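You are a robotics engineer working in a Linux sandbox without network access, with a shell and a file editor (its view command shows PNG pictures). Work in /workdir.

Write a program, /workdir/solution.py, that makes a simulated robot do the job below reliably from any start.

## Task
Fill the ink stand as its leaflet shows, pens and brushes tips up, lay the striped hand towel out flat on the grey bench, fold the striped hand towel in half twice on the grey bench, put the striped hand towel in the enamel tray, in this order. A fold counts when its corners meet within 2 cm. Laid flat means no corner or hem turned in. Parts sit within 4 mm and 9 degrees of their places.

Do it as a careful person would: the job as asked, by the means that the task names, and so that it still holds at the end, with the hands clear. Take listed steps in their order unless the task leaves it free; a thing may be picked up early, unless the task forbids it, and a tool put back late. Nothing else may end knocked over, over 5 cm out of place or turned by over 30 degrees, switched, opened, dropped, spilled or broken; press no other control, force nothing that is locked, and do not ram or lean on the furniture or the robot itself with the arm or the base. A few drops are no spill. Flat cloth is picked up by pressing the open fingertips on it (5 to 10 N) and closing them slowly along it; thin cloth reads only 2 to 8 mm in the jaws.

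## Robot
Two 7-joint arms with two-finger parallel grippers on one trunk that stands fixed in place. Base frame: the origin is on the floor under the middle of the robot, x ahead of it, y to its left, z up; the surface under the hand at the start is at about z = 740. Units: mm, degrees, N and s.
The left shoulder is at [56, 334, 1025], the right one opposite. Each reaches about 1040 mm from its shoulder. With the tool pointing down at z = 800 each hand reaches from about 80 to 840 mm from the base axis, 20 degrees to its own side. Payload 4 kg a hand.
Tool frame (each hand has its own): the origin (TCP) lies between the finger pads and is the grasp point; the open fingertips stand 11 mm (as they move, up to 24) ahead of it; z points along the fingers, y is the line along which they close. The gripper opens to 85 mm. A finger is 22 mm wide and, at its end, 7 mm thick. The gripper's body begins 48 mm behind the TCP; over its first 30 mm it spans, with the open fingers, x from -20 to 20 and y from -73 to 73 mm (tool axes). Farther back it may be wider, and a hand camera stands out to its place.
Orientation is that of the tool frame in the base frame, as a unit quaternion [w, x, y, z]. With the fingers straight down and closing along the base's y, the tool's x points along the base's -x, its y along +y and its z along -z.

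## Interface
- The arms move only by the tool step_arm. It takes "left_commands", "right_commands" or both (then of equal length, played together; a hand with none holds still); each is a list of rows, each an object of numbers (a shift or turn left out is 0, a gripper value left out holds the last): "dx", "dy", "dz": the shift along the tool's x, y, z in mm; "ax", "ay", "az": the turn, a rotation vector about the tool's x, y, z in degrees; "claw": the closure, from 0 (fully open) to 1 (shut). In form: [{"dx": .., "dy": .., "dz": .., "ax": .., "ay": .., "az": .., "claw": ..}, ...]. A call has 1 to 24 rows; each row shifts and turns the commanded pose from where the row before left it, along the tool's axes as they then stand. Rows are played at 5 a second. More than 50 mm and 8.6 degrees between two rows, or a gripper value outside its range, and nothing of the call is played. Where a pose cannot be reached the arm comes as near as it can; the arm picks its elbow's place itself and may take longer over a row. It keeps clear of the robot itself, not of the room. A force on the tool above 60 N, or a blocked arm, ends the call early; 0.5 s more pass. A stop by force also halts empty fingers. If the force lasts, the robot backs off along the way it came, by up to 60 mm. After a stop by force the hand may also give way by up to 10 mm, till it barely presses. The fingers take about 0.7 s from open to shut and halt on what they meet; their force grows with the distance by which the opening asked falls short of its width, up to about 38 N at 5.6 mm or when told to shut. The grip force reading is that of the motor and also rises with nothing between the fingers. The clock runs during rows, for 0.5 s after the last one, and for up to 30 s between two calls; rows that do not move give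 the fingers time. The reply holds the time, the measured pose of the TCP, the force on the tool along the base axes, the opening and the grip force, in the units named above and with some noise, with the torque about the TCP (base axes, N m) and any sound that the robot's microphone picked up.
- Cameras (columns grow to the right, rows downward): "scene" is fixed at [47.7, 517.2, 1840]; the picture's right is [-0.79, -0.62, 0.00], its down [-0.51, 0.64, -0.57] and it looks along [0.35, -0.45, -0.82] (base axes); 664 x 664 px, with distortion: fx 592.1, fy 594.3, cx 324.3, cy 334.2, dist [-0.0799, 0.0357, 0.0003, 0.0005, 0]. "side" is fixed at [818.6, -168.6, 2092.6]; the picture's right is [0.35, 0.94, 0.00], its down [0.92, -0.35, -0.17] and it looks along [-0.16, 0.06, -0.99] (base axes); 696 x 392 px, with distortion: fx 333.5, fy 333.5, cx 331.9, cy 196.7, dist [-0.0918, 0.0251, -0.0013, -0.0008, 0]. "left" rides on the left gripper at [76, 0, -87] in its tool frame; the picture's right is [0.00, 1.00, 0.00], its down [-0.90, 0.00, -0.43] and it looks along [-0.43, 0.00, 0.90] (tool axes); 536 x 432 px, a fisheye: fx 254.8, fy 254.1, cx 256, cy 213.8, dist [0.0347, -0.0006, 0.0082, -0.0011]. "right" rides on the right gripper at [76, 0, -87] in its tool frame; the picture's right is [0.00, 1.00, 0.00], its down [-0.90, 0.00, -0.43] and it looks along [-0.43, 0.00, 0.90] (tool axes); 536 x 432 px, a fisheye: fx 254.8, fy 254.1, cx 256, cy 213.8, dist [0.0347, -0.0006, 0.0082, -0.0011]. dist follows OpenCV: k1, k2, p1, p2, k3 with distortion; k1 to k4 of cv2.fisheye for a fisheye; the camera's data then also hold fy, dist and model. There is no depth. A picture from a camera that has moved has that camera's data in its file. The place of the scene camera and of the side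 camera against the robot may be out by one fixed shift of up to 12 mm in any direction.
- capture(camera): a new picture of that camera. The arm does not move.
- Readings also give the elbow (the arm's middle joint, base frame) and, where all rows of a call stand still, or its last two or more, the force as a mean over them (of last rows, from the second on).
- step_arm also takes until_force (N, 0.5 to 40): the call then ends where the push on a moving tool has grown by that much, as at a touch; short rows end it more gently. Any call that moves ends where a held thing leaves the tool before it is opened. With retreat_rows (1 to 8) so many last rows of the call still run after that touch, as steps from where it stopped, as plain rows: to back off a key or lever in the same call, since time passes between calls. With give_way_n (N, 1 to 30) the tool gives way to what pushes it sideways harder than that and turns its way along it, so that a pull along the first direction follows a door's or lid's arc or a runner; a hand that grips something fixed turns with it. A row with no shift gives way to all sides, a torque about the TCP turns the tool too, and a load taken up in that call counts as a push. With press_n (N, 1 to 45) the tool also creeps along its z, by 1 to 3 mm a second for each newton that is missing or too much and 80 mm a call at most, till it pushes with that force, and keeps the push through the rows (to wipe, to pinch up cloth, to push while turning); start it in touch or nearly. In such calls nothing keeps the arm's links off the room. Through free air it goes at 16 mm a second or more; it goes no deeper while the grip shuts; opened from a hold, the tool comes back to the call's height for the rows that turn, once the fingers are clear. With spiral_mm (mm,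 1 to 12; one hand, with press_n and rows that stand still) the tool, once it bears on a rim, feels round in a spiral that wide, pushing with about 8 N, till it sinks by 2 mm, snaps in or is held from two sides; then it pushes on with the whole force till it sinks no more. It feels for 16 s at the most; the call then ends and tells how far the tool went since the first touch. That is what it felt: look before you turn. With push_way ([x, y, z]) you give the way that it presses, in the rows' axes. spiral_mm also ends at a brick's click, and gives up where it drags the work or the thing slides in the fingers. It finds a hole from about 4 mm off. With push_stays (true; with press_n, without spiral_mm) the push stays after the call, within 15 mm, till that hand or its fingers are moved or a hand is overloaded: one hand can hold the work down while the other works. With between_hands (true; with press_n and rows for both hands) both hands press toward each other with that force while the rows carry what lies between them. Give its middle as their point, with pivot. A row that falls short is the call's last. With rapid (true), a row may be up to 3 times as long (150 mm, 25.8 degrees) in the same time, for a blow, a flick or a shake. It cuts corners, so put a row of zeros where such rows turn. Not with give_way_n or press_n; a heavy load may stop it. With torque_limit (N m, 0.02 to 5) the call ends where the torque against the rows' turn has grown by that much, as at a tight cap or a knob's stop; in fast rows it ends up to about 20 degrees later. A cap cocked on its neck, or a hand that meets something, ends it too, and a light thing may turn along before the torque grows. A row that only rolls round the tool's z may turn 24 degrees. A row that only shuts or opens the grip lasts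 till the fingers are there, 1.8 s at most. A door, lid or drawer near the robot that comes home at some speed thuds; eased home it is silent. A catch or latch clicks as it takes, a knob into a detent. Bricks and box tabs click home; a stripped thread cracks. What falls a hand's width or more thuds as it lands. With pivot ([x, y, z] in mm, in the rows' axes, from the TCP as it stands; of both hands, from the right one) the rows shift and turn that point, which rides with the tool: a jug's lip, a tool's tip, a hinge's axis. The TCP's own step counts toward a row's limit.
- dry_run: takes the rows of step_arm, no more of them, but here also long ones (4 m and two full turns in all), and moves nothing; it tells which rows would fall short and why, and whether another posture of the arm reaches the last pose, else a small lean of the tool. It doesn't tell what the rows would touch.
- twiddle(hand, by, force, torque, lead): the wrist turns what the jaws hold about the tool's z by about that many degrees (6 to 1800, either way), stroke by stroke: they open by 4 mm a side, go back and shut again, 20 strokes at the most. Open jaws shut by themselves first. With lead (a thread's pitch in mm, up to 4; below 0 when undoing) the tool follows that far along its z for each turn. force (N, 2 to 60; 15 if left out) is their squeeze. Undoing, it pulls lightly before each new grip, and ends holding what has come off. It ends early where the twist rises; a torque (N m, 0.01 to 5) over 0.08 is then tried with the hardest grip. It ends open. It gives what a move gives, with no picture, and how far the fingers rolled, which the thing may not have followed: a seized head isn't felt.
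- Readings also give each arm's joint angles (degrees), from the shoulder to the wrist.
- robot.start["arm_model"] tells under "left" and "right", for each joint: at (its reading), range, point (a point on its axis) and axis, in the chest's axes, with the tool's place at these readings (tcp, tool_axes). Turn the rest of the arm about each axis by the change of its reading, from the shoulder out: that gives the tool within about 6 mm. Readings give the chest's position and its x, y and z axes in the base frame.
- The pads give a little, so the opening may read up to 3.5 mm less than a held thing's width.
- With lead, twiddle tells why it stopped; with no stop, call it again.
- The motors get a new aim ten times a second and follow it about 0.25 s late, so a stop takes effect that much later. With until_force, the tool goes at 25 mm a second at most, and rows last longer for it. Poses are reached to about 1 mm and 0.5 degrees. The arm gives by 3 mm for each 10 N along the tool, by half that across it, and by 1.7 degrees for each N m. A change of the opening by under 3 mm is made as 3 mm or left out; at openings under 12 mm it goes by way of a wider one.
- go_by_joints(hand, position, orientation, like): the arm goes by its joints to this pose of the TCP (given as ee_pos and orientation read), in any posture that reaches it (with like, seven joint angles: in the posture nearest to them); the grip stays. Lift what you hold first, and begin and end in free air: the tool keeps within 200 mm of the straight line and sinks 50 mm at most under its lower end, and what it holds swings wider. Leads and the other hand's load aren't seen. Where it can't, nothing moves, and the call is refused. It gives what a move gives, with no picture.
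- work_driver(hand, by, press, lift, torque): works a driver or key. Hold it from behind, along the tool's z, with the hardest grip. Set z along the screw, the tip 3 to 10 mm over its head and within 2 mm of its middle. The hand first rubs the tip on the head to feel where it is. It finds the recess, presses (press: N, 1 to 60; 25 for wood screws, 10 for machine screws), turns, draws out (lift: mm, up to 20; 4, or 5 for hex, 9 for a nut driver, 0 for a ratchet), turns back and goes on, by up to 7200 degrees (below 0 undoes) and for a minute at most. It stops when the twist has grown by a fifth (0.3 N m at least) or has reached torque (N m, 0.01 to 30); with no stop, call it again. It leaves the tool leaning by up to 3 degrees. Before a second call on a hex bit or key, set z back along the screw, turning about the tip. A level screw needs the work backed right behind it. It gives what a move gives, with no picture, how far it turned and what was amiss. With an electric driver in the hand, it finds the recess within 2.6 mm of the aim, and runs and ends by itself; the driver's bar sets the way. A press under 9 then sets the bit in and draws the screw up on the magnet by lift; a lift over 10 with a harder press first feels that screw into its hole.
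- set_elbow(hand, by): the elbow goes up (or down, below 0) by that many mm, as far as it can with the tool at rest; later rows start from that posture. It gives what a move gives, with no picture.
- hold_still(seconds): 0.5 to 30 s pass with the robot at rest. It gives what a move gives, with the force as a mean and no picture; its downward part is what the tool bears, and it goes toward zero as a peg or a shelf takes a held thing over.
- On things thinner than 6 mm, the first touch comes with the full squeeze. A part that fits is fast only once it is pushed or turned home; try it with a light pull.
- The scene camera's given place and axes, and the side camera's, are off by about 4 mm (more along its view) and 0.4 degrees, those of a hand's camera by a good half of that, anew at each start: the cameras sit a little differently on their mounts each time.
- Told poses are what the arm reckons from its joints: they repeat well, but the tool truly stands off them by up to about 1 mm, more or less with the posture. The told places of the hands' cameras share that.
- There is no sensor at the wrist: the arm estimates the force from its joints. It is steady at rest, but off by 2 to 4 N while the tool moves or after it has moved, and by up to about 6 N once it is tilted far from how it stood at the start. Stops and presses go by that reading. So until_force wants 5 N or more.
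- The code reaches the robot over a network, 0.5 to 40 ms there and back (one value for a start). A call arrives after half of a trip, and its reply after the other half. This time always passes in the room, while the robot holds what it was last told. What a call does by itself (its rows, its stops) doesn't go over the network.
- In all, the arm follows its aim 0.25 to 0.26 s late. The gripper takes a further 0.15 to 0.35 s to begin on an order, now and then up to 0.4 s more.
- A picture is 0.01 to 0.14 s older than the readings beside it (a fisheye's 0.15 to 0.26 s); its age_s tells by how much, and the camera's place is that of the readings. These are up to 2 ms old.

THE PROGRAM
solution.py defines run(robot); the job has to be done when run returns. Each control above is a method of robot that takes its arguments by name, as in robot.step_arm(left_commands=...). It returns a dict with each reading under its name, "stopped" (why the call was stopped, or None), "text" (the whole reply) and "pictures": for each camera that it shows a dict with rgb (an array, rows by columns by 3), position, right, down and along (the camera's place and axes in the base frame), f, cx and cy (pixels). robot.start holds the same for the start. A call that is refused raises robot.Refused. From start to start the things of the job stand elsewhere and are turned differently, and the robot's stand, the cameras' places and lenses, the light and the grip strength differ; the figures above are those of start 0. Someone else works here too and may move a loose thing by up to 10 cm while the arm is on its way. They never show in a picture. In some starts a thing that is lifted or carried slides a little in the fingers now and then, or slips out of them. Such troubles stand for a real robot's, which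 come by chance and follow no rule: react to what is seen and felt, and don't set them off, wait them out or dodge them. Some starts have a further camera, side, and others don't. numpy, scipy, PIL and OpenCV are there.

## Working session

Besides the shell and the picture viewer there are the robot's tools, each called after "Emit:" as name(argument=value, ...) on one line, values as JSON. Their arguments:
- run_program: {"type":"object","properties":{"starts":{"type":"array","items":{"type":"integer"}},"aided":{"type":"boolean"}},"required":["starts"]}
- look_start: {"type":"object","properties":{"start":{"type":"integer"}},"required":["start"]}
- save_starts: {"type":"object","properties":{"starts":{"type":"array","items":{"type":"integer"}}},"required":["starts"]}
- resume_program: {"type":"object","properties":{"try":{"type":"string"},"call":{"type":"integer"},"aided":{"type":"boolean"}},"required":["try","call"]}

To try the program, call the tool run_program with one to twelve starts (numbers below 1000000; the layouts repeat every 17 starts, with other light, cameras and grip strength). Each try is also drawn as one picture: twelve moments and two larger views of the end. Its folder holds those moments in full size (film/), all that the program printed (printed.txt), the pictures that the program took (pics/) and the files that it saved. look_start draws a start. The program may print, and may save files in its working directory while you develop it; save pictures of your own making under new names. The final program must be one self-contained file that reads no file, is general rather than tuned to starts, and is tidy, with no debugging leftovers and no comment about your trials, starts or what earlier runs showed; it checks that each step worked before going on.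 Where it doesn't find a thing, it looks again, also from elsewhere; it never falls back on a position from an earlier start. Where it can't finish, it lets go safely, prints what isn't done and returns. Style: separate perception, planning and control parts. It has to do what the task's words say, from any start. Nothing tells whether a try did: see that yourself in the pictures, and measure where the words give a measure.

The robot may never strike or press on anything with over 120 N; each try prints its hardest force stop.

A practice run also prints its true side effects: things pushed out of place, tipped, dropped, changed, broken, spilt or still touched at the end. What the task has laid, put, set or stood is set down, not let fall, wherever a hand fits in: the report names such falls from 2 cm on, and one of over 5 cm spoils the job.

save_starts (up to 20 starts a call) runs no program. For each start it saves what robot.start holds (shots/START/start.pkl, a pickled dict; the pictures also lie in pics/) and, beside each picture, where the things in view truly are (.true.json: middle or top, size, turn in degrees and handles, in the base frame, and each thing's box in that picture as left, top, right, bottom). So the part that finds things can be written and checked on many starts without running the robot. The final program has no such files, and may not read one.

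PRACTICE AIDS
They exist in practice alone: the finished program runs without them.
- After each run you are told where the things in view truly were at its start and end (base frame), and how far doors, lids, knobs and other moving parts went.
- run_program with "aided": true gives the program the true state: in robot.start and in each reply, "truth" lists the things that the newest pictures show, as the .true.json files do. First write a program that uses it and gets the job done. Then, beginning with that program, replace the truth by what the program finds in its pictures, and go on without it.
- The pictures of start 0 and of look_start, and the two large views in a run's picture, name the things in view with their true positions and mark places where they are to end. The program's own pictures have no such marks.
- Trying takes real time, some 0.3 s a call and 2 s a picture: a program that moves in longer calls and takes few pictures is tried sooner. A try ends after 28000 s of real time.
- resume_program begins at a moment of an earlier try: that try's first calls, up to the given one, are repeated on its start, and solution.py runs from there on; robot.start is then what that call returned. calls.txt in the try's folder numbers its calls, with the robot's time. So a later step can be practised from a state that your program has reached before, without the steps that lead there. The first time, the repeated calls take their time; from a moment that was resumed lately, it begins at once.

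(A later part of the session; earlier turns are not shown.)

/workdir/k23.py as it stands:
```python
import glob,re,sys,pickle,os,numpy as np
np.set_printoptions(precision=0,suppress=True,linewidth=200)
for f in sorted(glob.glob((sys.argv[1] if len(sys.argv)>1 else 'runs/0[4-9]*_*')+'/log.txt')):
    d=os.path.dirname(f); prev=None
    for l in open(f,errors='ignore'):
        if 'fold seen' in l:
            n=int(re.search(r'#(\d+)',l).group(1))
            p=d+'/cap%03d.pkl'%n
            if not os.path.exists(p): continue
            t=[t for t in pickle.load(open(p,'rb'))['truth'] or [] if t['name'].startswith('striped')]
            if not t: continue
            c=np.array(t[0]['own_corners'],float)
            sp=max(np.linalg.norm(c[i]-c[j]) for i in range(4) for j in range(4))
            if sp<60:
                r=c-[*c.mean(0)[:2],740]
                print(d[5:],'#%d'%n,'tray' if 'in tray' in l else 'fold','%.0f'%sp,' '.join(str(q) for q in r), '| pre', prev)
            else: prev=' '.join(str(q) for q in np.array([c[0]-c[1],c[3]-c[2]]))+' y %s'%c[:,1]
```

Emit:
run_program(starts=[12,29,63,80,97,83,134,151,28,45,62,79], aided=true)

```text
start 12: the program ran to its end; ended at 482 s after 230 calls; force stops 0; side effects: none; picture: runs/062_start12/film.png
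truly, at the start (base frame, mm): ink stand middle [623.0, -165.0, 753.0], turned -69.0 degrees; black ink bottle middle [591.0, 140.0, 776.0], turned 116.0 degrees; red ink bottle middle [540.0, 236.0, 776.0], turned -74.0 degrees; blue ink bottle middle [592.0, -7.0, 767.0], turned -11.0 degrees; rinsing pot middle [654.0, 29.0, 766.0], turned 82.0 degrees; green dip pen middle [400.0, 164.0, 764.0], turned 0.0 degrees; orange dip pen middle [314.0, 164.0, 764.0], turned 0.0 degrees; purple ink brush middle [443.0, 164.0, 764.0], turned 0.0 degrees; yellow ink brush middle [357.0, 164.0, 764.0], turned 0.0 degrees; striped hand towel middle [462.0, -104.0, 760.0], its own corners [[391.0, -171.0, 741.0], [400.0, -34.0, 741.0], [478.0, -16.0, 762.0], [503.0, -235.0, 742.0]], 33% lying open; grey bench top [636.0, -166.0, 740.0], turned -90.0 degrees; towel tray top [419.0, -461.0, 744.0], turned -103.0 degrees; pen board middle [446.0, 164.0, 749.0], turned -90.0 degrees; enamel tray middle [419.0, -461.0, 752.0], turned -103.0 degrees; ink stand leaflet middle [844.0, -142.0, 873.0], turned -94.0 degrees
truly, at the end (base frame, mm): ink stand middle [623.0, -165.0, 753.0], turned -69.0 degrees; black ink bottle middle [591.0, 140.0, 776.0], turned 116.0 degrees; red ink bottle middle [540.0, 236.0, 776.0], turned -74.0 degrees; blue ink bottle middle [592.0, -7.0, 767.0], turned -11.0 degrees; rinsing pot middle [654.0, 29.0, 766.0], turned 82.0 degrees; green dip pen middle [400.0, 164.0, 764.0], turned 0.0 degrees; orange dip pen middle [314.0, 164.0, 764.0], turned 0.0 degrees; purple ink brush middle [443.0, 164.0, 764.0], turned 0.0 degrees; yellow ink brush middle [357.0, 164.0, 764.0], turned 0.0 degrees; striped hand towel middle [317.0, -150.0, 732.0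], its own corners [[245.0, 19.0, 677.0], [246.0, -321.0, 684.0], [438.0, -320.0, 742.0], [423.0, 28.0, 741.0]], 77% lying open; grey bench top [636.0, -166.0, 740.0], turned -90.0 degrees; towel tray top [419.0, -461.0, 744.0], turned -103.0 degrees; enamel tray middle [419.0, -461.0, 752.0], turned -103.0 degrees; pen board middle [446.0, 164.0, 749.0], turned -90.0 degrees

start 29: the program ran to its end; ended at 483 s after 217 calls; force stops 0; side effects: studio towel is still touched; picture: runs/062_start29/film.png
truly, at the start (base frame, mm): ink stand middle [623.0, -165.0, 753.0], turned -69.0 degrees; black ink bottle middle [591.0, 140.0, 776.0], turned 116.0 degrees; red ink bottle middle [540.0, 236.0, 776.0], turned -74.0 degrees; blue ink bottle middle [592.0, -7.0, 767.0], turned -11.0 degrees; rinsing pot middle [654.0, 29.0, 766.0], turned 82.0 degrees; green dip pen middle [400.0, 164.0, 764.0], turned 0.0 degrees; orange dip pen middle [314.0, 164.0, 764.0], turned 0.0 degrees; purple ink brush middle [443.0, 164.0, 764.0], turned 0.0 degrees; yellow ink brush middle [357.0, 164.0, 764.0], turned 0.0 degrees; striped hand towel middle [462.0, -104.0, 760.0], its own corners [[391.0, -171.0, 741.0], [400.0, -34.0, 741.0], [478.0, -16.0, 762.0], [504.0, -235.0, 742.0]], 33% lying open; grey bench top [636.0, -166.0, 740.0], turned -90.0 degrees; towel tray top [420.0, -460.0, 744.0], turned -103.0 degrees; pen board middle [446.0, 164.0, 749.0], turned -90.0 degrees
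truly, at the end (base frame, mm): ink stand middle [623.0, -165.0, 753.0], turned -69.0 degrees; black ink bottle middle [591.0, 140.0, 776.0], turned 116.0 degrees; red ink bottle middle [540.0, 236.0, 776.0], turned -74.0 degrees; blue ink bottle middle [592.0, -7.0, 767.0], turned -11.0 degrees; rinsing pot middle [654.0, 29.0, 766.0], turned 82.0 degrees; green dip pen middle [400.0, 164.0, 764.0], turned 0.0 degrees; orange dip pen middle [314.0, 164.0, 764.0], turned 0.0 degrees; purple ink brush middle [443.0, 164.0, 764.0], turned 0.0 degrees; yellow ink brush middle [357.0, 164.0, 764.0], turned 0.0 degrees; striped hand towel middle [472.0, -173.0, 750.0], its own corners [[481.0, -362.0, 764.0], [398.0, -74.0, 751.0], [467.0, 19.0, 741.0], [361.0, -219.0, 746.0]], 42% lying open; grey bench top [636.0, -166.0, 740.0], turned -90.0 degrees; towel tray top [420.0, -460.0, 744.0], turned -103.0 degrees; enamel tray middle [420.0, -460.0, 752.0], turned -103.0 degrees; pen board middle [446.0, 164.0, 749.0], turned -90.0 degrees; ink stand leaflet middle [844.0, -142.0, 873.0], turned -94.0 degrees; yellow t-shirt middle [816.0, -659.0, 772.0], its own corners (two of the hem, then the upper outer ends) [[811.0, -580.0, 741.0], [819.0, -652.0, 741.0], [717.0, -708.0, 741.0], [892.0, -604.0, 741.0]], the middle of its top edge [793.0, -743.0, 745.0], 20% lying open

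start 63: the program ran to its end; ended at 304 s after 135 calls; force stops 0; side effects: none; picture: runs/062_start63/film.png
truly, at the start (base frame, mm): ink stand middle [623.0, -165.0, 753.0], turned -69.0 degrees; black ink bottle middle [591.0, 140.0, 776.0], turned 116.0 degrees; red ink bottle middle [540.0, 236.0, 776.0], turned -74.0 degrees; blue ink bottle middle [592.0, -7.0, 767.0], turned -11.0 degrees; rinsing pot middle [654.0, 29.0, 766.0], turned 82.0 degrees; green dip pen middle [400.0, 164.0, 764.0], turned 0.0 degrees; orange dip pen middle [314.0, 164.0, 764.0], turned 0.0 degrees; purple ink brush middle [443.0, 164.0, 764.0], turned 0.0 degrees; yellow ink brush middle [357.0, 164.0, 764.0], turned 0.0 degrees; striped hand towel middle [462.0, -104.0, 760.0], its own corners [[391.0, -171.0, 741.0], [400.0, -34.0, 741.0], [478.0, -16.0, 762.0], [504.0, -235.0, 742.0]], 33% lying open; grey bench top [636.0, -166.0, 740.0], turned -90.0 degrees; towel tray top [420.0, -460.0, 744.0], turned -103.0 degrees; pen board middle [446.0, 164.0, 749.0], turned -90.0 degrees; enamel tray middle [420.0, -460.0, 752.0], turned -103.0 degrees; ink stand leaflet middle [844.0, -142.0, 873.0], turned -94.0 degrees
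truly, at the end (base frame, mm): ink stand middle [623.0, -165.0, 753.0], turned -69.0 degrees; black ink bottle middle [591.0, 140.0, 776.0], turned 116.0 degrees; red ink bottle middle [540.0, 236.0, 776.0], turned -74.0 degrees; blue ink bottle middle [592.0, -7.0, 767.0], turned -11.0 degrees; rinsing pot middle [654.0, 29.0, 766.0], turned 82.0 degrees; green dip pen middle [400.0, 164.0, 764.0], turned 0.0 degrees; orange dip pen middle [314.0, 164.0, 764.0], turned 0.0 degrees; purple ink brush middle [443.0, 164.0, 764.0], turned 0.0 degrees; yellow ink brush middle [357.0, 164.0, 764.0], turned 0.0 degrees; striped hand towel middle [421.0, -468.0, 756.0], its own corners [[399.0, -369.0, 752.0], [395.0, -374.0, 750.0], [397.0, -373.0, 748.0], [401.0, -376.0, 745.0]], 22% lying open; grey bench top [636.0, -166.0, 740.0], turned -90.0 degrees; towel tray top [420.0, -461.0, 744.0], turned -103.0 degrees; enamel tray middle [420.0, -461.0, 752.0], turned -103.0 degrees

start 80: the program ran to its end; ended at 279 s after 121 calls; force stops 0; side effects: none; picture: runs/062_start80/film.png
truly, at the start (base frame, mm): ink stand middle [623.0, -165.0, 753.0], turned -69.0 degrees; black ink bottle middle [591.0, 140.0, 776.0], turned 116.0 degrees; red ink bottle middle [540.0, 236.0, 776.0], turned -74.0 degrees; blue ink bottle middle [592.0, -7.0, 767.0], turned -11.0 degrees; rinsing pot middle [654.0, 29.0, 766.0], turned 82.0 degrees; green dip pen middle [400.0, 164.0, 764.0], turned 0.0 degrees; orange dip pen middle [314.0, 164.0, 764.0], turned 0.0 degrees; purple ink brush middle [443.0, 164.0, 764.0], turned 0.0 degrees; yellow ink brush middle [357.0, 164.0, 764.0], turned 0.0 degrees; striped hand towel middle [462.0, -104.0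, 760.0], its own corners [[391.0, -171.0, 741.0], [400.0, -34.0, 741.0], [478.0, -16.0, 762.0], [503.0, -235.0, 742.0]], 33% lying open; grey bench top [636.0, -166.0, 740.0], turned -90.0 degrees; towel tray top [419.0, -461.0, 744.0], turned -103.0 degrees; pen board middle [446.0, 164.0, 749.0], turned -90.0 degrees; enamel tray middle [419.0, -461.0, 752.0], turned -103.0 degrees; ink stand leaflet middle [844.0, -142.0, 873.0], turned -94.0 degrees
truly, at the end (base frame, mm): ink stand middle [623.0, -165.0, 753.0], turned -69.0 degrees; black ink bottle middle [591.0, 140.0, 776.0], turned 116.0 degrees; red ink bottle middle [540.0, 236.0, 776.0], turned -74.0 degrees; blue ink bottle middle [592.0, -7.0, 767.0], turned -11.0 degrees; rinsing pot middle [654.0, 29.0, 766.0], turned 82.0 degrees; green dip pen middle [400.0, 164.0, 764.0], turned 0.0 degrees; orange dip pen middle [314.0, 164.0, 764.0], turned 0.0 degrees; purple ink brush middle [443.0, 164.0, 764.0], turned 0.0 degrees; yellow ink brush middle [357.0, 164.0, 764.0], turned 0.0 degrees; striped hand towel middle [418.0, -468.0, 756.0], its own corners [[376.0, -378.0, 751.0], [372.0, -384.0, 746.0], [379.0, -373.0, 746.0], [394.0, -373.0, 745.0]], 23% lying open; grey bench top [636.0, -166.0, 740.0], turned -90.0 degrees; towel tray top [419.0, -461.0, 744.0], turned -103.0 degrees; enamel tray middle [419.0, -461.0, 752.0], turned -103.0 degrees

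start 97: the program ran to its end; ended at 323 s after 151 calls; force stops 0; side effects: none; picture: runs/062_start97/film.png
truly, at the start (base frame, mm): ink stand middle [623.0, -165.0, 753.0], turned -69.0 degrees; black ink bottle middle [591.0, 140.0, 776.0], turned 116.0 degrees; red ink bottle middle [540.0, 236.0, 776.0], turned -74.0 degrees; blue ink bottle middle [592.0, -7.0, 767.0], turned -11.0 degrees; rinsing pot middle [654.0, 29.0, 766.0], turned 82.0 degrees; green dip pen middle [400.0, 164.0, 764.0], turned 0.0 degrees; orange dip pen middle [314.0, 164.0, 764.0], turned 0.0 degrees; purple ink brush middle [443.0, 164.0, 764.0], turned 0.0 degrees; yellow ink brush middle [357.0, 164.0, 764.0], turned 0.0 degrees; striped hand towel middle [462.0, -104.0, 760.0], its own corners [[391.0, -171.0, 741.0], [400.0, -34.0, 741.0], [478.0, -16.0, 762.0], [504.0, -235.0, 742.0]], 33% lying open; grey bench top [636.0, -166.0, 740.0], turned -90.0 degrees; towel tray top [420.0, -460.0, 744.0], turned -103.0 degrees; pen board middle [446.0, 164.0, 749.0], turned -90.0 degrees; enamel tray middle [420.0, -460.0, 752.0], turned -103.0 degrees; ink stand leaflet middle [844.0, -142.0, 873.0], turned -94.0 degrees
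truly, at the end (base frame, mm): ink stand middle [623.0, -165.0, 753.0], turned -69.0 degrees; black ink bottle middle [591.0, 140.0, 776.0], turned 116.0 degrees; red ink bottle middle [540.0, 236.0, 776.0], turned -74.0 degrees; blue ink bottle middle [592.0, -7.0, 767.0], turned -11.0 degrees; rinsing pot middle [654.0, 29.0, 766.0], turned 82.0 degrees; green dip pen middle [400.0, 164.0, 764.0], turned 0.0 degrees; orange dip pen middle [314.0, 164.0, 764.0], turned 0.0 degrees; purple ink brush middle [443.0, 164.0, 764.0], turned 0.0 degrees; yellow ink brush middle [357.0, 164.0, 764.0], turned 0.0 degrees; striped hand towel middle [415.0, -461.0, 755.0], its own corners [[384.0, -364.0, 753.0], [379.0, -370.0, 747.0], [381.0, -370.0, 746.0], [382.0, -373.0, 745.0]], 22% lying open; grey bench top [636.0, -166.0, 740.0], turned -90.0 degrees; towel tray top [420.0, -461.0, 744.0], turned -103.0 degrees; enamel tray middle [420.0, -461.0, 752.0], turned -103.0 degrees

start 83: the program ran to its end; ended at 332 s after 154 calls; force stops 0; side effects: none; picture: runs/062_start83/film.png
truly, at the start (base frame, mm): ink stand middle [677.0, -92.0, 753.0], turned -103.0 degrees; black ink bottle middle [648.0, 216.0, 776.0], turned -166.0 degrees; red ink bottle middle [654.0, 301.0, 776.0], turned 132.0 degrees; blue ink bottle middle [670.0, 128.0, 767.0], turned 129.0 degrees; rinsing pot middle [595.0, 82.0, 766.0], turned 118.0 degrees; green dip pen middle [452.0, 270.0, 764.0], turned -1.0 degrees; orange dip pen middle [366.0, 270.0, 764.0], turned -1.0 degrees; purple ink brush middle [495.0, 269.0, 764.0], turned -1.0 degrees; yellow ink brush middle [409.0, 270.0, 764.0], turned -1.0 degrees; striped hand towel middle [549.0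, -81.0, 761.0], its own corners [[499.0, -171.0, 743.0], [492.0, -28.0, 741.0], [521.0, -72.0, 787.0], [620.0, -167.0, 778.0]], 26% lying open; grey bench top [686.0, -66.0, 740.0], turned -90.0 degrees; towel tray top [484.0, -349.0, 744.0], turned -89.0 degrees; pen board middle [498.0, 269.0, 749.0], turned -91.0 degrees; enamel tray middle [484.0, -349.0, 752.0], turned -89.0 degrees
truly, at the end (base frame, mm): ink stand middle [677.0, -92.0, 753.0], turned -103.0 degrees; black ink bottle middle [648.0, 216.0, 776.0], turned -166.0 degrees; red ink bottle middle [654.0, 301.0, 776.0], turned 132.0 degrees; blue ink bottle middle [670.0, 128.0, 767.0], turned 129.0 degrees; rinsing pot middle [609.0, 82.0, 766.0], turned 118.0 degrees; green dip pen middle [452.0, 270.0, 764.0], turned -1.0 degrees; orange dip pen middle [366.0, 270.0, 764.0], turned -1.0 degrees; purple ink brush middle [495.0, 269.0, 764.0], turned -1.0 degrees; yellow ink brush middle [409.0, 270.0, 764.0], turned -1.0 degrees; striped hand towel middle [478.0, -361.0, 755.0], its own corners [[459.0, -265.0, 745.0], [432.0, -276.0, 745.0], [427.0, -275.0, 750.0], [445.0, -270.0, 749.0]], 20% lying open; grey bench top [686.0, -66.0, 740.0], turned -90.0 degrees; towel tray top [484.0, -349.0, 744.0], turned -89.0 degrees; enamel tray middle [484.0, -349.0, 752.0], turned -89.0 degrees; pen board middle [498.0, 269.0, 749.0], turned -91.0 degrees

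start 134: the program ran to its end; ended at 481 s after 233 calls; force stops 0; side effects: none; picture: runs/062_start134/film.png
truly, at the start (base frame, mm): ink stand middle [677.0, -92.0, 753.0], turned -103.0 degrees; black ink bottle middle [648.0, 216.0, 776.0], turned -166.0 degrees; red ink bottle middle [654.0, 301.0, 776.0], turned 132.0 degrees; blue ink bottle middle [670.0, 127.0, 767.0], turned 129.0 degrees; rinsing pot middle [595.0, 82.0, 766.0], turned 118.0 degrees; green dip pen middle [452.0, 269.0, 764.0], turned -1.0 degrees; orange dip pen middle [366.0, 270.0, 764.0], turned -1.0 degrees; purple ink brush middle [495.0, 269.0, 764.0], turned -1.0 degrees; yellow ink brush middle [409.0, 270.0, 764.0], turned -1.0 degrees; striped hand towel middle [549.0, -81.0, 761.0], its own corners [[499.0, -172.0, 743.0], [492.0, -29.0, 741.0], [521.0, -72.0, 787.0], [620.0, -167.0, 778.0]], 26% lying open; grey bench top [686.0, -66.0, 740.0], turned -90.0 degrees; towel tray top [484.0, -349.0, 744.0], turned -89.0 degrees; pen board middle [498.0, 269.0, 749.0], turned -91.0 degrees; enamel tray middle [484.0, -349.0, 752.0], turned -89.0 degrees
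truly, at the end (base frame, mm): ink stand middle [677.0, -92.0, 753.0], turned -103.0 degrees; black ink bottle middle [648.0, 216.0, 776.0], turned -166.0 degrees; red ink bottle middle [654.0, 301.0, 776.0], turned 132.0 degrees; blue ink bottle middle [670.0, 127.0, 767.0], turned 129.0 degrees; rinsing pot middle [615.0, 82.0, 766.0], turned 115.0 degrees; green dip pen middle [452.0, 269.0, 764.0], turned -1.0 degrees; orange dip pen middle [366.0, 270.0, 764.0], turned -1.0 degrees; purple ink brush middle [495.0, 269.0, 764.0], turned -1.0 degrees; yellow ink brush middle [409.0, 270.0, 764.0], turned -1.0 degrees; striped hand towel middle [443.0, -41.0, 742.0], its own corners [[569.0, 130.0, 741.0], [571.0, -216.0, 743.0], [316.0, -216.0, 741.0], [316.0, 134.0, 741.0]], 99% lying open; grey bench top [686.0, -66.0, 740.0], turned -90.0 degrees; towel tray top [484.0, -349.0, 744.0], turned -89.0 degrees; pen board middle [498.0, 269.0, 749.0], turned -91.0 degrees; enamel tray middle [484.0, -349.0, 752.0], turned -89.0 degrees

start 151: the program ran to its end; ended at 480 s after 217 calls; force stops 0; side effects: none; picture: runs/062_start151/film.png
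truly, at the start (base frame, mm): ink stand middle [677.0, -92.0, 753.0], turned -103.0 degrees; black ink bottle middle [648.0, 216.0, 776.0], turned -166.0 degrees; red ink bottle middle [654.0, 301.0, 776.0], turned 132.0 degrees; blue ink bottle middle [670.0, 128.0, 767.0], turned 129.0 degrees; rinsing pot middle [595.0, 82.0, 766.0], turned 118.0 degrees; green dip pen middle [452.0, 270.0, 764.0], turned -1.0 degrees; orange dip pen middle [366.0, 270.0, 764.0], turned -1.0 degrees; purple ink brush middle [495.0, 269.0, 764.0], turned -1.0 degrees; yellow ink brush middle [409.0, 270.0, 764.0], turned -1.0 degrees; striped hand towel middle [549.0, -81.0, 761.0], its own corners [[499.0, -171.0, 743.0], [492.0, -28.0, 741.0], [521.0, -72.0, 787.0], [620.0, -167.0, 778.0]], 26% lying open; grey bench top [686.0, -66.0, 740.0], turned -90.0 degrees; towel tray top [484.0, -349.0, 744.0], turned -89.0 degrees; pen board middle [498.0, 269.0, 749.0], turned -91.0 degrees; enamel tray middle [484.0, -349.0, 752.0], turned -89.0 degrees
truly, at the end (base frame, mm): ink stand middle [677.0, -92.0, 753.0], turned -103.0 degrees; black ink bottle middle [648.0, 216.0, 776.0], turned -166.0 degrees; red ink bottle middle [654.0, 301.0, 776.0], turned 132.0 degrees; blue ink bottle middle [670.0, 128.0, 767.0], turned 129.0 degrees; rinsing pot middle [609.0, 80.0, 766.0], turned 118.0 degrees; green dip pen middle [452.0, 270.0, 764.0], turned -1.0 degrees; orange dip pen middle [366.0, 270.0, 764.0], turned -1.0 degrees; purple ink brush middle [495.0, 269.0, 764.0], turned -1.0 degrees; yellow ink brush middle [409.0, 270.0, 764.0], turned -1.0 degrees; striped hand towel middle [353.0, -46.0, 746.0], its own corners [[426.0, -208.0, 751.0], [378.0, 132.0, 763.0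], [384.0, 120.0, 757.0], [385.0, -229.0, 741.0]], 39% lying open; grey bench top [686.0, -66.0, 740.0], turned -90.0 degrees; towel tray top [484.0, -349.0, 744.0], turned -89.0 degrees; pen board middle [498.0, 269.0, 749.0], turned -91.0 degrees

start 28: the program ran to its end; ended at 485 s after 239 calls; force stops 0; side effects: studio towel is still touched; picture: runs/062_start28/film.png
truly, at the start (base frame, mm): ink stand middle [573.0, -140.0, 753.0], turned -103.0 degrees; black ink bottle middle [708.0, 122.0, 767.0], turned 176.0 degrees; red ink bottle middle [535.0, 140.0, 776.0], turned -122.0 degrees; blue ink bottle middle [587.0, 68.0, 767.0], turned 63.0 degrees; rinsing pot middle [325.0, 352.0, 766.0], turned -106.0 degrees; green dip pen middle [350.0, 214.0, 764.0], turned 0.0 degrees; orange dip pen middle [264.0, 214.0, 764.0], turned 0.0 degrees; purple ink brush middle [393.0, 214.0, 764.0], turned 0.0 degrees; yellow ink brush middle [307.0, 214.0, 764.0], turned 0.0 degrees; striped hand towel middle [353.0, -84.0, 760.0], its own corners [[292.0, -169.0, 742.0], [297.0, -38.0, 741.0], [370.0, -78.0, 821.0], [424.0, -144.0, 741.0]], 26% lying open; grey bench top [586.0, -116.0, 740.0], turned -90.0 degrees; towel tray top [357.0, -412.0, 744.0], turned -80.0 degrees; ink stand leaflet middle [799.0, -137.0, 873.0], turned -101.0 degrees; pen board middle [396.0, 214.0, 749.0], turned -90.0 degrees
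truly, at the end (base frame, mm): ink stand middle [573.0, -140.0, 753.0], turned -103.0 degrees; black ink bottle middle [708.0, 122.0, 767.0], turned 176.0 degrees; red ink bottle middle [535.0, 140.0, 776.0], turned -122.0 degrees; blue ink bottle middle [587.0, 68.0, 767.0], turned 63.0 degrees; rinsing pot middle [325.0, 352.0, 766.0], turned -106.0 degrees; green dip pen middle [350.0, 214.0, 764.0], turned 0.0 degrees; orange dip pen middle [264.0, 214.0, 764.0], turned 0.0 degrees; purple ink brush middle [393.0, 214.0, 764.0], turned 0.0 degrees; yellow ink brush middle [307.0, 214.0, 764.0], turned 0.0 degrees; striped hand towel middle [207.0, -106.0, 868.0], its own corners [[258.0, -223.0, 791.0], [271.0, -204.0, 790.0], [158.0, 12.0, 782.0], [140.0, -3.0, 786.0]], 11% lying open; grey bench top [586.0, -116.0, 740.0], turned -90.0 degrees; towel tray top [357.0, -412.0, 744.0], turned -80.0 degrees; enamel tray middle [357.0, -412.0, 752.0], turned -80.0 degrees; pen board middle [396.0, 214.0, 749.0], turned -90.0 degrees

start 45: the program ran to its end; ended at 484 s after 214 calls; force stops 0; side effects: studio towel is still touched; picture: runs/062_start45/film.png
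truly, at the start (base frame, mm): ink stand middle [573.0, -140.0, 753.0], turned -103.0 degrees; black ink bottle middle [708.0, 122.0, 767.0], turned 176.0 degrees; red ink bottle middle [535.0, 140.0, 776.0], turned -122.0 degrees; blue ink bottle middle [587.0, 68.0, 767.0], turned 63.0 degrees; rinsing pot middle [325.0, 352.0, 766.0], turned -106.0 degrees; green dip pen middle [350.0, 214.0, 764.0], turned 0.0 degrees; orange dip pen middle [264.0, 214.0, 764.0], turned 0.0 degrees; purple ink brush middle [393.0, 214.0, 764.0], turned 0.0 degrees; yellow ink brush middle [307.0, 214.0, 764.0], turned 0.0 degrees; striped hand towel middle [353.0, -84.0, 760.0], its own corners [[292.0, -169.0, 742.0], [297.0, -38.0, 741.0], [370.0, -78.0, 821.0], [424.0, -144.0, 741.0]], 26% lying open; grey bench top [586.0, -116.0, 740.0], turned -90.0 degrees; towel tray top [357.0, -412.0, 744.0], turned -80.0 degrees; pen board middle [396.0, 214.0, 749.0], turned -90.0 degrees; ink stand leaflet middle [799.0, -137.0, 873.0], turned -101.0 degrees
truly, at the end (base frame, mm): ink stand middle [573.0, -140.0, 753.0], turned -103.0 degrees; black ink bottle middle [708.0, 122.0, 767.0], turned 176.0 degrees; red ink bottle middle [535.0, 140.0, 776.0], turned -122.0 degrees; blue ink bottle middle [587.0, 68.0, 767.0], turned 63.0 degrees; rinsing pot middle [325.0, 352.0, 766.0], turned -106.0 degrees; green dip pen middle [350.0, 214.0, 764.0], turned 0.0 degrees; orange dip pen middle [264.0, 214.0, 764.0], turned 0.0 degrees; purple ink brush middle [393.0, 214.0, 764.0], turned 0.0 degrees; yellow ink brush middle [307.0, 214.0, 764.0], turned 0.0 degrees; striped hand towel middle [333.0, 121.0, 1099.0], its own corners [[306.0, 94.0, 1082.0], [316.0, 85.0, 1109.0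], [345.0, 175.0, 971.0], [353.0, 163.0, 960.0]], 12% lying open; grey bench top [586.0, -116.0, 740.0], turned -90.0 degrees; towel tray top [357.0, -412.0, 744.0], turned -80.0 degrees; pen board middle [396.0, 214.0, 749.0], turned -90.0 degrees

start 62: the program ran to its end; ended at 482 s after 215 calls; force stops 0; side effects: none; picture: runs/062_start62/film.png
truly, at the start (base frame, mm): ink stand middle [573.0, -139.0, 753.0], turned -103.0 degrees; black ink bottle middle [708.0, 122.0, 767.0], turned 176.0 degrees; red ink bottle middle [535.0, 140.0, 776.0], turned -122.0 degrees; blue ink bottle middle [587.0, 68.0, 767.0], turned 63.0 degrees; rinsing pot middle [325.0, 352.0, 766.0], turned -106.0 degrees; green dip pen middle [350.0, 214.0, 764.0], turned 0.0 degrees; orange dip pen middle [264.0, 214.0, 764.0], turned 0.0 degrees; purple ink brush middle [393.0, 214.0, 764.0], turned 0.0 degrees; yellow ink brush middle [307.0, 214.0, 764.0], turned 0.0 degrees; striped hand towel middle [353.0, -84.0, 760.0], its own corners [[292.0, -168.0, 742.0], [297.0, -37.0, 741.0], [370.0, -78.0, 821.0], [424.0, -144.0, 741.0]], 26% lying open; grey bench top [586.0, -116.0, 740.0], turned -90.0 degrees; towel tray top [357.0, -412.0, 744.0], turned -80.0 degrees; pen board middle [396.0, 214.0, 749.0], turned -90.0 degrees; ink stand leaflet middle [799.0, -136.0, 873.0], turned -101.0 degrees; enamel tray middle [357.0, -412.0, 752.0], turned -80.0 degrees
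truly, at the end (base frame, mm): ink stand middle [573.0, -139.0, 753.0], turned -103.0 degrees; black ink bottle middle [708.0, 122.0, 767.0], turned 176.0 degrees; red ink bottle middle [535.0, 140.0, 776.0], turned -122.0 degrees; blue ink bottle middle [587.0, 68.0, 767.0], turned 63.0 degrees; rinsing pot middle [325.0, 352.0, 766.0], turned -106.0 degrees; green dip pen middle [350.0, 214.0, 764.0], turned 0.0 degrees; orange dip pen middle [264.0, 214.0, 764.0], turned 0.0 degrees; purple ink brush middle [393.0, 214.0, 764.0], turned 0.0 degrees; yellow ink brush middle [307.0, 214.0, 764.0], turned 0.0 degrees; striped hand towel middle [309.0, -106.0, 742.0], its own corners [[225.0, -234.0, 741.0], [224.0, -230.0, 743.0], [228.0, 28.0, 744.0], [224.0, 20.0, 744.0]], 51% lying open; grey bench top [586.0, -116.0, 740.0], turned -90.0 degrees; towel tray top [357.0, -412.0, 744.0], turned -80.0 degrees; enamel tray middle [357.0, -412.0, 752.0], turned -80.0 degrees; pen board middle [396.0, 214.0, 749.0], turned -90.0 degrees; ink stand leaflet middle [799.0, -136.0, 873.0], turned -101.0 degrees

start 79: the program ran to its end; ended at 289 s after 133 calls; force stops 0; side effects: none; picture: runs/062_start79/film.png
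truly, at the start (base frame, mm): ink stand middle [573.0, -140.0, 753.0], turned -103.0 degrees; black ink bottle middle [708.0, 122.0, 767.0], turned 176.0 degrees; red ink bottle middle [535.0, 140.0, 776.0], turned -122.0 degrees; blue ink bottle middle [587.0, 68.0, 767.0], turned 63.0 degrees; rinsing pot middle [325.0, 352.0, 766.0], turned -106.0 degrees; green dip pen middle [350.0, 214.0, 764.0], turned 0.0 degrees; orange dip pen middle [264.0, 214.0, 764.0], turned 0.0 degrees; purple ink brush middle [393.0, 214.0, 764.0], turned 0.0 degrees; yellow ink brush middle [307.0, 214.0, 764.0], turned 0.0 degrees; striped hand towel middle [353.0, -84.0, 760.0], its own corners [[292.0, -169.0, 742.0], [297.0, -38.0, 741.0], [370.0, -78.0, 821.0], [424.0, -144.0, 741.0]], 26% lying open; grey bench top [586.0, -116.0, 740.0], turned -90.0 degrees; towel tray top [357.0, -412.0, 744.0], turned -80.0 degrees; pen board middle [396.0, 214.0, 749.0], turned -90.0 degrees; enamel tray middle [357.0, -412.0, 752.0], turned -80.0 degrees; ink stand leaflet middle [799.0, -137.0, 873.0], turned -101.0 degrees
truly, at the end (base frame, mm): ink stand middle [573.0, -140.0, 753.0], turned -103.0 degrees; black ink bottle middle [708.0, 122.0, 767.0], turned 176.0 degrees; red ink bottle middle [535.0, 140.0, 776.0], turned -122.0 degrees; blue ink bottle middle [587.0, 68.0, 767.0], turned 63.0 degrees; rinsing pot middle [325.0, 352.0, 766.0], turned -106.0 degrees; green dip pen middle [350.0, 214.0, 764.0], turned 0.0 degrees; orange dip pen middle [264.0, 214.0, 764.0], turned 0.0 degrees; purple ink brush middle [393.0, 214.0, 764.0], turned 0.0 degrees; yellow ink brush middle [307.0, 214.0, 764.0], turned 0.0 degrees; striped hand towel middle [381.0, -416.0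, 753.0], its own corners [[321.0, -329.0, 745.0], [316.0, -341.0, 747.0], [290.0, -372.0, 745.0], [305.0, -360.0, 746.0]], 24% lying open; grey bench top [586.0, -116.0, 740.0], turned -90.0 degrees; towel tray top [357.0, -412.0, 744.0], turned -80.0 degrees; enamel tray middle [357.0, -412.0, 752.0], turned -80.0 degrees; pen board middle [396.0, 214.0, 749.0], turned -90.0 degrees
```

```bash
cd /workdir; for s in 12 29 63 80 97 83 134 151 28 45 62 79; do echo "-- $s"; grep -a '^\* ' runs/062_start$s/log.txt | awk '/fold plan/{p=1} /inspect/{p=0} p' | grep -av 'fold laid\|dragged' | sed -e 's/^\* //' -e "s/[{}'()]//g" -e 's/, None//g' -e 's/  */ /g' -e 's/\[ /[/g' -e 's/\(fold plan.*\) meet.*/\1/' -e 's/ l->.*//' -e 's/ r->.*//' -e 's/ y \[.*| open/ o/' -e 's/fold seen area/seen/'| cut -c1-130; done; python3 k23.py 'runs/062*' | cut -c1-140
```

```text
-- 12
#88 t168 fold plan [0.0, 0.0] 40.0 [425. -149.7] 0.0 24.1
strain left 4.46 -6.46 [62.71 39.76 -6.31 85.8 4.94 54.72 -70.48]
#96 t189 took left: 2.4, right: 2.4
#105 t212 seen 0.51 [349. -153.2] 0.3 264.7 181.2 96.8 meet [257 257 3 3 255 259] o 0.51 top 7 z [3 1 1 2]
#105 t212 fold plan [0.0, 7.0] 40.0 [360.7 -149.7] 0.0 23.2
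strain left 0.25 -3.96 [62.47 40.29 -6.23 84.71 4.9 55.28 -70.31]
#113 t241 took left: 5.2, right: 3.6
#121 t261 seen 0.27 [318.4 -158.6] 0.6 186.1 148.2 90.1 meet [9 22 17 3 8 21] o 0.27 top 21 z [7 1 3 1]
REDO
-- 29
#88 t174 fold plan [0.0, 0.0] 40.0 [433. -142.7] 0.0 24.1
strain left 4.61 -6.53 [61.17 39.3 -6.35 86.74 4.95 54.23 -68.9 ]
#96 t201 took left: 2.6, right: 2.6
#105 t225 seen 0.50 [359. -139.7] 0.0 257.0 178.0 98.1 meet [256 257 4 2 256 257] o 0.52 top 6 z [5 1 1 2]
#105 t225 fold plan [0.0, 7.0] 40.0 [368.7 -142.7] 0.0 23.2
strain left 0.08 -4.06 [60.56 39.42 -6.33 86.5 4.94 54.35 -68.33]
#113 t252 took left: 3.8, right: 3.2
#121 t274 seen 0.28 [324.5 -138.8] -3.5 193.3 147.9 89.1 meet [21 26 23 2 19 26] o 0.28 top 17 z [10 1 2 1]
REDO
-- 63
#85 t165 fold plan [0.0, 0.0] 40.0 [433. -146.8] 0.0 24.1
strain right 8.36 -6.78 [3.83 39.53 -29.94 92.66 23.1 54.07 -42.33]
strain left 4.39 -6.46 [60.83 39.45 -6.35 86.45 4.97 54.38 -68.14]
#95 t193 took left: 2.3, right: 2.3
#104 t216 seen 0.50 [365.5 -144.1] -0.7 260.4 181.0 96.7 meet [255 257 5 3 257 255] o 0.51 top 14 z [7 2 1 3]
#104 t216 fold plan [0.0, 7.0] 40.0 [368.7 -146.8] 0.0 23.2
#110 t242 took left: 6.3, right: 3.1
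#118 t264 seen 0.26 [340.5 -144.1] 1.7 183.2 134.4 95.7 meet [11 3 5 4 6 7] o 0.26 top 15 z [10 6 4 1]
#126 t285 took right: 10.1
#135 t304 seen 0.54 in tray [422.4 -460.8] -13.2 True meet [10 3 6 5 6 8] o 0.22 top 38 z [12 10 8 5]
DONE
-- 80
#73 t141 fold plan [0.0, 0.0] 40.0 [435. -142.4] 0.0 24.1
strain left 4.31 -6.53 [60.84 39.28 -6.38 86.79 4.98 54.21 -68.29]
#81 t167 took left: 2.5, right: 2.8
#90 t190 seen 0.49 [364. -139.8] 0.3 257.3 177.3 98.0 meet [259 256 3 3 258 257] o 0.5 top 6 z [4 2 1 3]
#90 t190 fold plan [0.0, 7.0] 40.0 [370.7 -142.4] 0.0 23.2
#96 t214 took left: 5.5, right: 5.5
#104 t235 seen 0.25 [339.5 -137.9] 0.0 180.0 136.0 93.2 meet [10 3 6 13 6 12] o 0.26 top 38 z [8 7 6 1]
#112 t256 took right: 6.0
#121 t279 seen 0.53 in tray [422.9 -458.9] -13.5 True meet [19 13 8 15 7 24] o 0.23 top 39 z [11 6 6 5]
DONE
-- 97
#88 t171 fold plan [0.0, 0.0] 40.0 [429. -142.5] 0.0 24.1
strain left 4.26 -6.59 [61.38 39.15 -6.42 87.13 5.01 54.02 -68.93]
#96 t198 took left: 2.4, right: 2.0
#105 t221 seen 0.50 [354.9 -143.5] 0.8 261.2 179.8 96.5 meet [255 257 9 2 256 256] o 0.52 top 10 z [10 1 1 3]
#105 t221 fold plan [0.0, 7.0] 40.0 [364.7 -142.5] 0.0 23.2
strain left 0.11 -4.00 [61.29 39.68 -6.34 86.03 4.96 54.57 -69.87]
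#113 t249 took left: 5.6, right: 2.8
#121 t271 seen 0.25 [344.7 -150.5] 7.7 184.2 134.0 93.5 meet [11 4 6 3 9 8] o 0.26 top 20 z [10 4 2 1]
#142 t305 took right: 9.2
#151 t322 seen 0.54 in tray [417.8 -458.6] -13.3 True meet [12 2 9 3 9 4] o 0.22 top 39 z [13 7 6 5]
DONE
-- 83
#106 t205 fold plan [0.0, 0.0] 40.0 [483. -39.3] 0.0 7.7
#112 t223 took left: 2.3, right: 2.3
#121 t248 seen 0.49 [410.3 -37.8] -1.0 257.0 177.8 96.5 meet [256 254 4 2 258 252] o 0.5 top 6 z [5 4 6 6]
#121 t248 fold plan [0.0, 7.0] 40.0 [418.7 -39.3] 0.0 23.2
strain left 1.65 -5.39 [47.65 31.48 -7.81 98.59 5.3 50.28 -56.64]
#129 t274 took left: 4.7, right: 5.1
#137 t295 seen 0.27 [382. -36.8] 0.0 180.0 143.0 93.9 meet [3 8 19 21 20 21] o 0.29 top 29 z [1 1 9 4]
#145 t315 took right: 6.6
#154 t332 seen 0.52 in tray [484.7 -346.4] 1.0 True meet [15 7 29 18 33 14] o 0.2 top 43 z [5 5 10 9]
DONE
-- 134
#70 t125 fold plan [0.0, 0.0] 40.0 [483. -36.6] 0.0 24.1
strain left 3.88 -6.92 [48.25 32.77 -7.57 99.94 5.54 47.66 -58.59]
#79 t152 took left: 2.6, right: 2.6
#88 t175 seen 0.53 [407.1 -24. ] -0.5 275.0 195.9 89.5 meet [253 256 36 14 239 270] o 0.53 top 15 z [1 7 1 1]
REDO
#231 t481 fold plan [0.0, 0.0] 40.0 [483. -36.6] 0.0 24.1
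LIMIT
-- 151
#72 t138 fold plan [0.0, 0.0] 40.0 [483. -39.2] 0.0 24.1
#78 t161 took left: 2.3, right: 2.3
#87 t185 seen 0.51 [412.7 -33.5] -1.2 263.3 179.9 97.1 meet [255 257 6 8 263 249] o 0.52 top 7 z [1 1 1 3]
#87 t185 fold plan [0.0, 7.0] 40.0 [418.7 -39.2] 0.0 23.2
strain left 2.10 -5.43 [47.34 33.23 -7.54 100.6 5.68 46.55 -56.33]
#95 t210 took left: 4.4, right: 4.8
#103 t231 seen 0.29 [375.3 -35.8] 0.6 185.0 164.2 85.5 meet [5 39 3 39 42 2] o 0.28 top 18 z [1 3 1 5]
REDO
-- 28
#227 t451 fold plan [0.0, 0.0] 40.0 [383. -100.9] 0.0 24.1
strain left 2.83 -6.92 [61.57 33.06 -7.52 99.45 5.53 47.85 -69.91]
#236 t480 took left: 2.3, right: 2.3
LIMIT
-- 45
#148 t309 fold plan [0.0, 0.0] 40.0 [383. -104.] 0.0 24.1
strain left 4.85 -6.94 [63.62 33.99 -7.31 97.61 5.43 48.75 -74.44]
#157 t339 took left: 2.3, right: 2.3
#166 t362 seen 0.49 [308.5 -103.5] 0.0 256.0 177.0 97.5 meet [257 255 8 2 259 253] o 0.51 top 8 z [3 8 4 4]
#166 t362 fold plan [0.0, 7.0] 40.0 [318.7 -104. ] 0.0 23.2
#172 t384 took left: 4.9, right: 5.3
#180 t405 seen 0.27 [273.8 -106.7] 1.7 181.6 158.7 83.9 meet [38 10 33 3 41 7] o 0.28 top 25 z [6 8 1 2]
REDO
-- 62
#194 t419 fold plan [0.0, 0.0] 40.0 [385. -106.1] 0.0 24.1
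strain left 4.50 -6.92 [63.01 33.02 -7.5 99.52 5.5 47.82 -69.94]
#203 t449 took left: 2.3, right: 2.3
#212 t472 seen 0.49 [312. -107.1] 0.0 263.0 178.0 95.6 meet [254 258 4 8 262 250] o 0.51 top 8 z [1 3 4 4]
#212 t472 fold plan [0.0, 7.0] 40.0 [320.7 -106.1] 0.0 23.2
LIMIT
-- 79
#84 t156 fold plan [0.0, 0.0] 40.0 [385. -101.5] 0.0 24.1
#91 t179 took left: 2.6, right: 2.6
#100 t203 seen 0.49 [312.5 -97.5] -0.8 256.9 178.5 96.6 meet [255 257 6 4 258 254] o 0.5 top 7 z [7 1 1 3]
#100 t203 fold plan [0.0, 7.0] 40.0 [320.7 -101.5] 0.0 23.2
strain left 4.34 -4.75 [62.31 33.28 -7.42 99.02 5.48 48.07 -71.41]
#108 t231 took left: 5.1, right: 4.8
#116 t252 seen 0.26 [287.1 -95.9] 2.3 181.0 143.5 92.3 meet [7 22 2 17 23 5] o 0.28 top 18 z [1 3 1 5]
#124 t270 took right: 8.0
#133 t289 seen 0.53 in tray [358.1 -409.5] 10.5 True meet [34 40 13 19 53 21] o 0.24 top 43 z [5 7 5 6]
DONE
062_start12 #121 fold 23 [0. 2. 7.] [-14.  -6.   1.] [7. 3. 3.] [7. 0. 1.] | pre [1. 2. 2.] [2. 2. 1.] y [-279. -281.  -24.  -22.]
062_start151 #103 fold 42 [10.  7.  1.] [8. 5. 3.] [-26. -15.   1.] [8. 4. 5.] | pre [0. 6. 0.] [1. 8. 2.] y [  97.   91. -166. -158.]
062_start29 #121 fold 26 [ 4. 10. 10.] [-17.   4.   1.] [ 7. -6.  2.] [ 6. -8.  1.] | pre [0. 1. 4.] [2. 0. 1.] y [-268. -269.  -12.  -12.]
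062_start45 #180 fold 42 [-24. -15.   6.] [5. 2. 8.] [11.  7.  1.] [8. 6. 2.] | pre [-5. -4. -5.] [-2. -2.  0.] y [-236. -232.   23.   21.]
062_start63 #118 fold 11 [ 0.  3. 10.] [-3.  0.  6.] [0. 0. 4.] [ 2. -3.  1.] | pre [0. 0. 5.] [ 2. -2.  2.] y [-271. -271.  -14.  -16.]
062_start63 #135 tray 10 [ 1.  4. 12.] [-3. -1. 10.] [-1.  0.  8.] [ 3. -3.  5.] | pre [0. 0. 5.] [ 2. -2.  2.] y [-271. -271.  -14.  -16.]
062_start79 #116 fold 23 [7. 4. 1.] [7. 2. 3.] [-15.  -4.   1.] [ 2. -0.  5.] | pre [-1.  1.  6.] [2. 3. 2.] y [  29.   28. -229. -226.]
062_start79 #133 tray 53 [13. 22.  5.] [ 8. 10.  7.] [-18. -22.   5.] [ -3. -10.   6.] | pre [-1.  1.  6.] [2. 3. 2.] y [  29.   28. -229. -
062_start80 #104 fold 13 [0. 3. 8.] [-3. -3.  7.] [-5. -1.  6.] [7. 1. 1.] | pre [-2. -2.  2.] [3. 1. 2.] y [-271. -269.  -13.  -12.]
062_start80 #121 tray 25 [-4. -1. 11.] [-8. -7.  6.] [-1.  4.  6.] [14.  4.  5.] | pre [-2. -2.  2.] [3. 1. 2.] y [-271. -269.  -13.  -12.]
062_start83 #137 fold 22 [6. 6. 1.] [-6. -8.  1.] [-8. -6.  9.] [8. 7. 4.] | pre [-2.  4.  1.] [0. 2. 0.] y [  91.   87. -167. -165.]
062_start83 #154 tray 34 [18.  6.  5.] [-9. -4.  5.] [-14.  -4.  10.] [4. 2. 9.] | pre [-2.  4.  1.] [0. 2. 0.] y [  91.   87. -167. -165.]
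062_start97 #121 fold 12 [-2.  2. 10.] [-2.  2.  4.] [ 1. -1.  2.] [ 4. -3.  1.] | pre [1. 1. 9.] [ 1. -1.  2.] y [-273. -274.  -17.  -18.]
062_start97 #151 tray 12 [ 2.  5. 13.] [-2. -1.  7.] [-0. -1.  6.] [ 0. -4.  5.] | pre [1. 1. 9.] [ 1. -1.  2.] y [-273. -274.  -17.  -18.]
```

```bash
cd /workdir; python3 - <<'E'
import cv2,numpy as np
fs=[('12',121),('29',121),('151',103),('45',180),('79',116),('83',137),('63',118),('80',104)]
ims=[]
for s,n in fs:
    im=cv2.imread('runs/062_start%s/i%03d.jpg'%(s,n)); H,W=im.shape[:2]
    c=im[H//2-120:H//2+120,W//2-130:W//2+130]; c=cv2.resize(c,None,fx=1.5,fy=1.5); cv2.putText(c,s,(5,20),0,0.7,(255,255,255),2); ims.append(c)
cv2.imwrite('v/m.png',np.vstack([np.hstack(ims[:4]),np.hstack(ims[4:])]))
E
grep -a -A22 'fold plan \[0.0, 7' runs/062_start151/log.txt | cut -c1-120 | sed -n 8,24p
```

```text
  #92 t199 R 2 [493.1 -35.3 769.2] w78.0 g0 F [-1.   1.7  0.2] {'until_force': 10.0} 
  #93 t201 L 7 [335.8 -32.4 755.9] w79.1 g1 F [-0.6  0.8  4.5] {'press_n': 9.0} 
  #93 t201 R 7 [492.3 -34.9 755.2] w79.6 g4 F [-2.2 -0.2  8.8] {'press_n': 9.0} 
  #94 t210 L 12 [337.6 -32.2 766.5] w4.8 g5 F [0.1 0.8 8.7] {'press_n': 9.0} 
  #94 t210 R 12 [494.6 -35.1 766.4] w4.8 g7 F [-0.6  0.3  9.2] {'press_n': 9.0} 
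  #95 t210 L 1 [336.2 -31.8 774. ] w4.4 g4 F [-0.6 -0.8  0.4]  
  #95 t210 R 1 [492.8 -35.8 772.2] w4.8 g6 F [-0.5  1.3 -0.7]  
* #95 t210 took {'left': (4.4, None), 'right': (4.8, None)} l->c1:95 r->c3:189 | open 0.4 top 42 z [2 1 1 2]
  #96 t216 L 24 [267.8  37.2 900.9] w4.4 g5 F [1.  0.6 2. ]  
  #96 t216 R 24 [ 268.  -115.4  902.7] w4.4 g6 F [-0.6  3.2 -0.4]  
  #97 t220 L 17 [433.5  37.1 773.4] w4.4 g5 F [0.8 0.  3.2]  
  #97 t220 R 17 [ 433.9 -117.   776.5] w4.4 g6 F [-1.8  3.5 -0.9]  
* #97 t220 fold laid 40.0 meet [ 5 40  3 39 43  2] x [29 27 -8 26] | open 0.26 top 41 z [1 3 1 5]
  #98 t221 L 2 [433.5  37.3 773.4] w21.6 g0 F [1.5 0.6 2.7]  
  #98 t221 R 2 [ 433.1 -117.3  776.6] w21.6 g0 F [-1.5  3.3 -0.5]  
  #99 t223 L 7 [466.5  37.8 853.1] w21.6 g0 F [0.4 0.9 1.1]  
```

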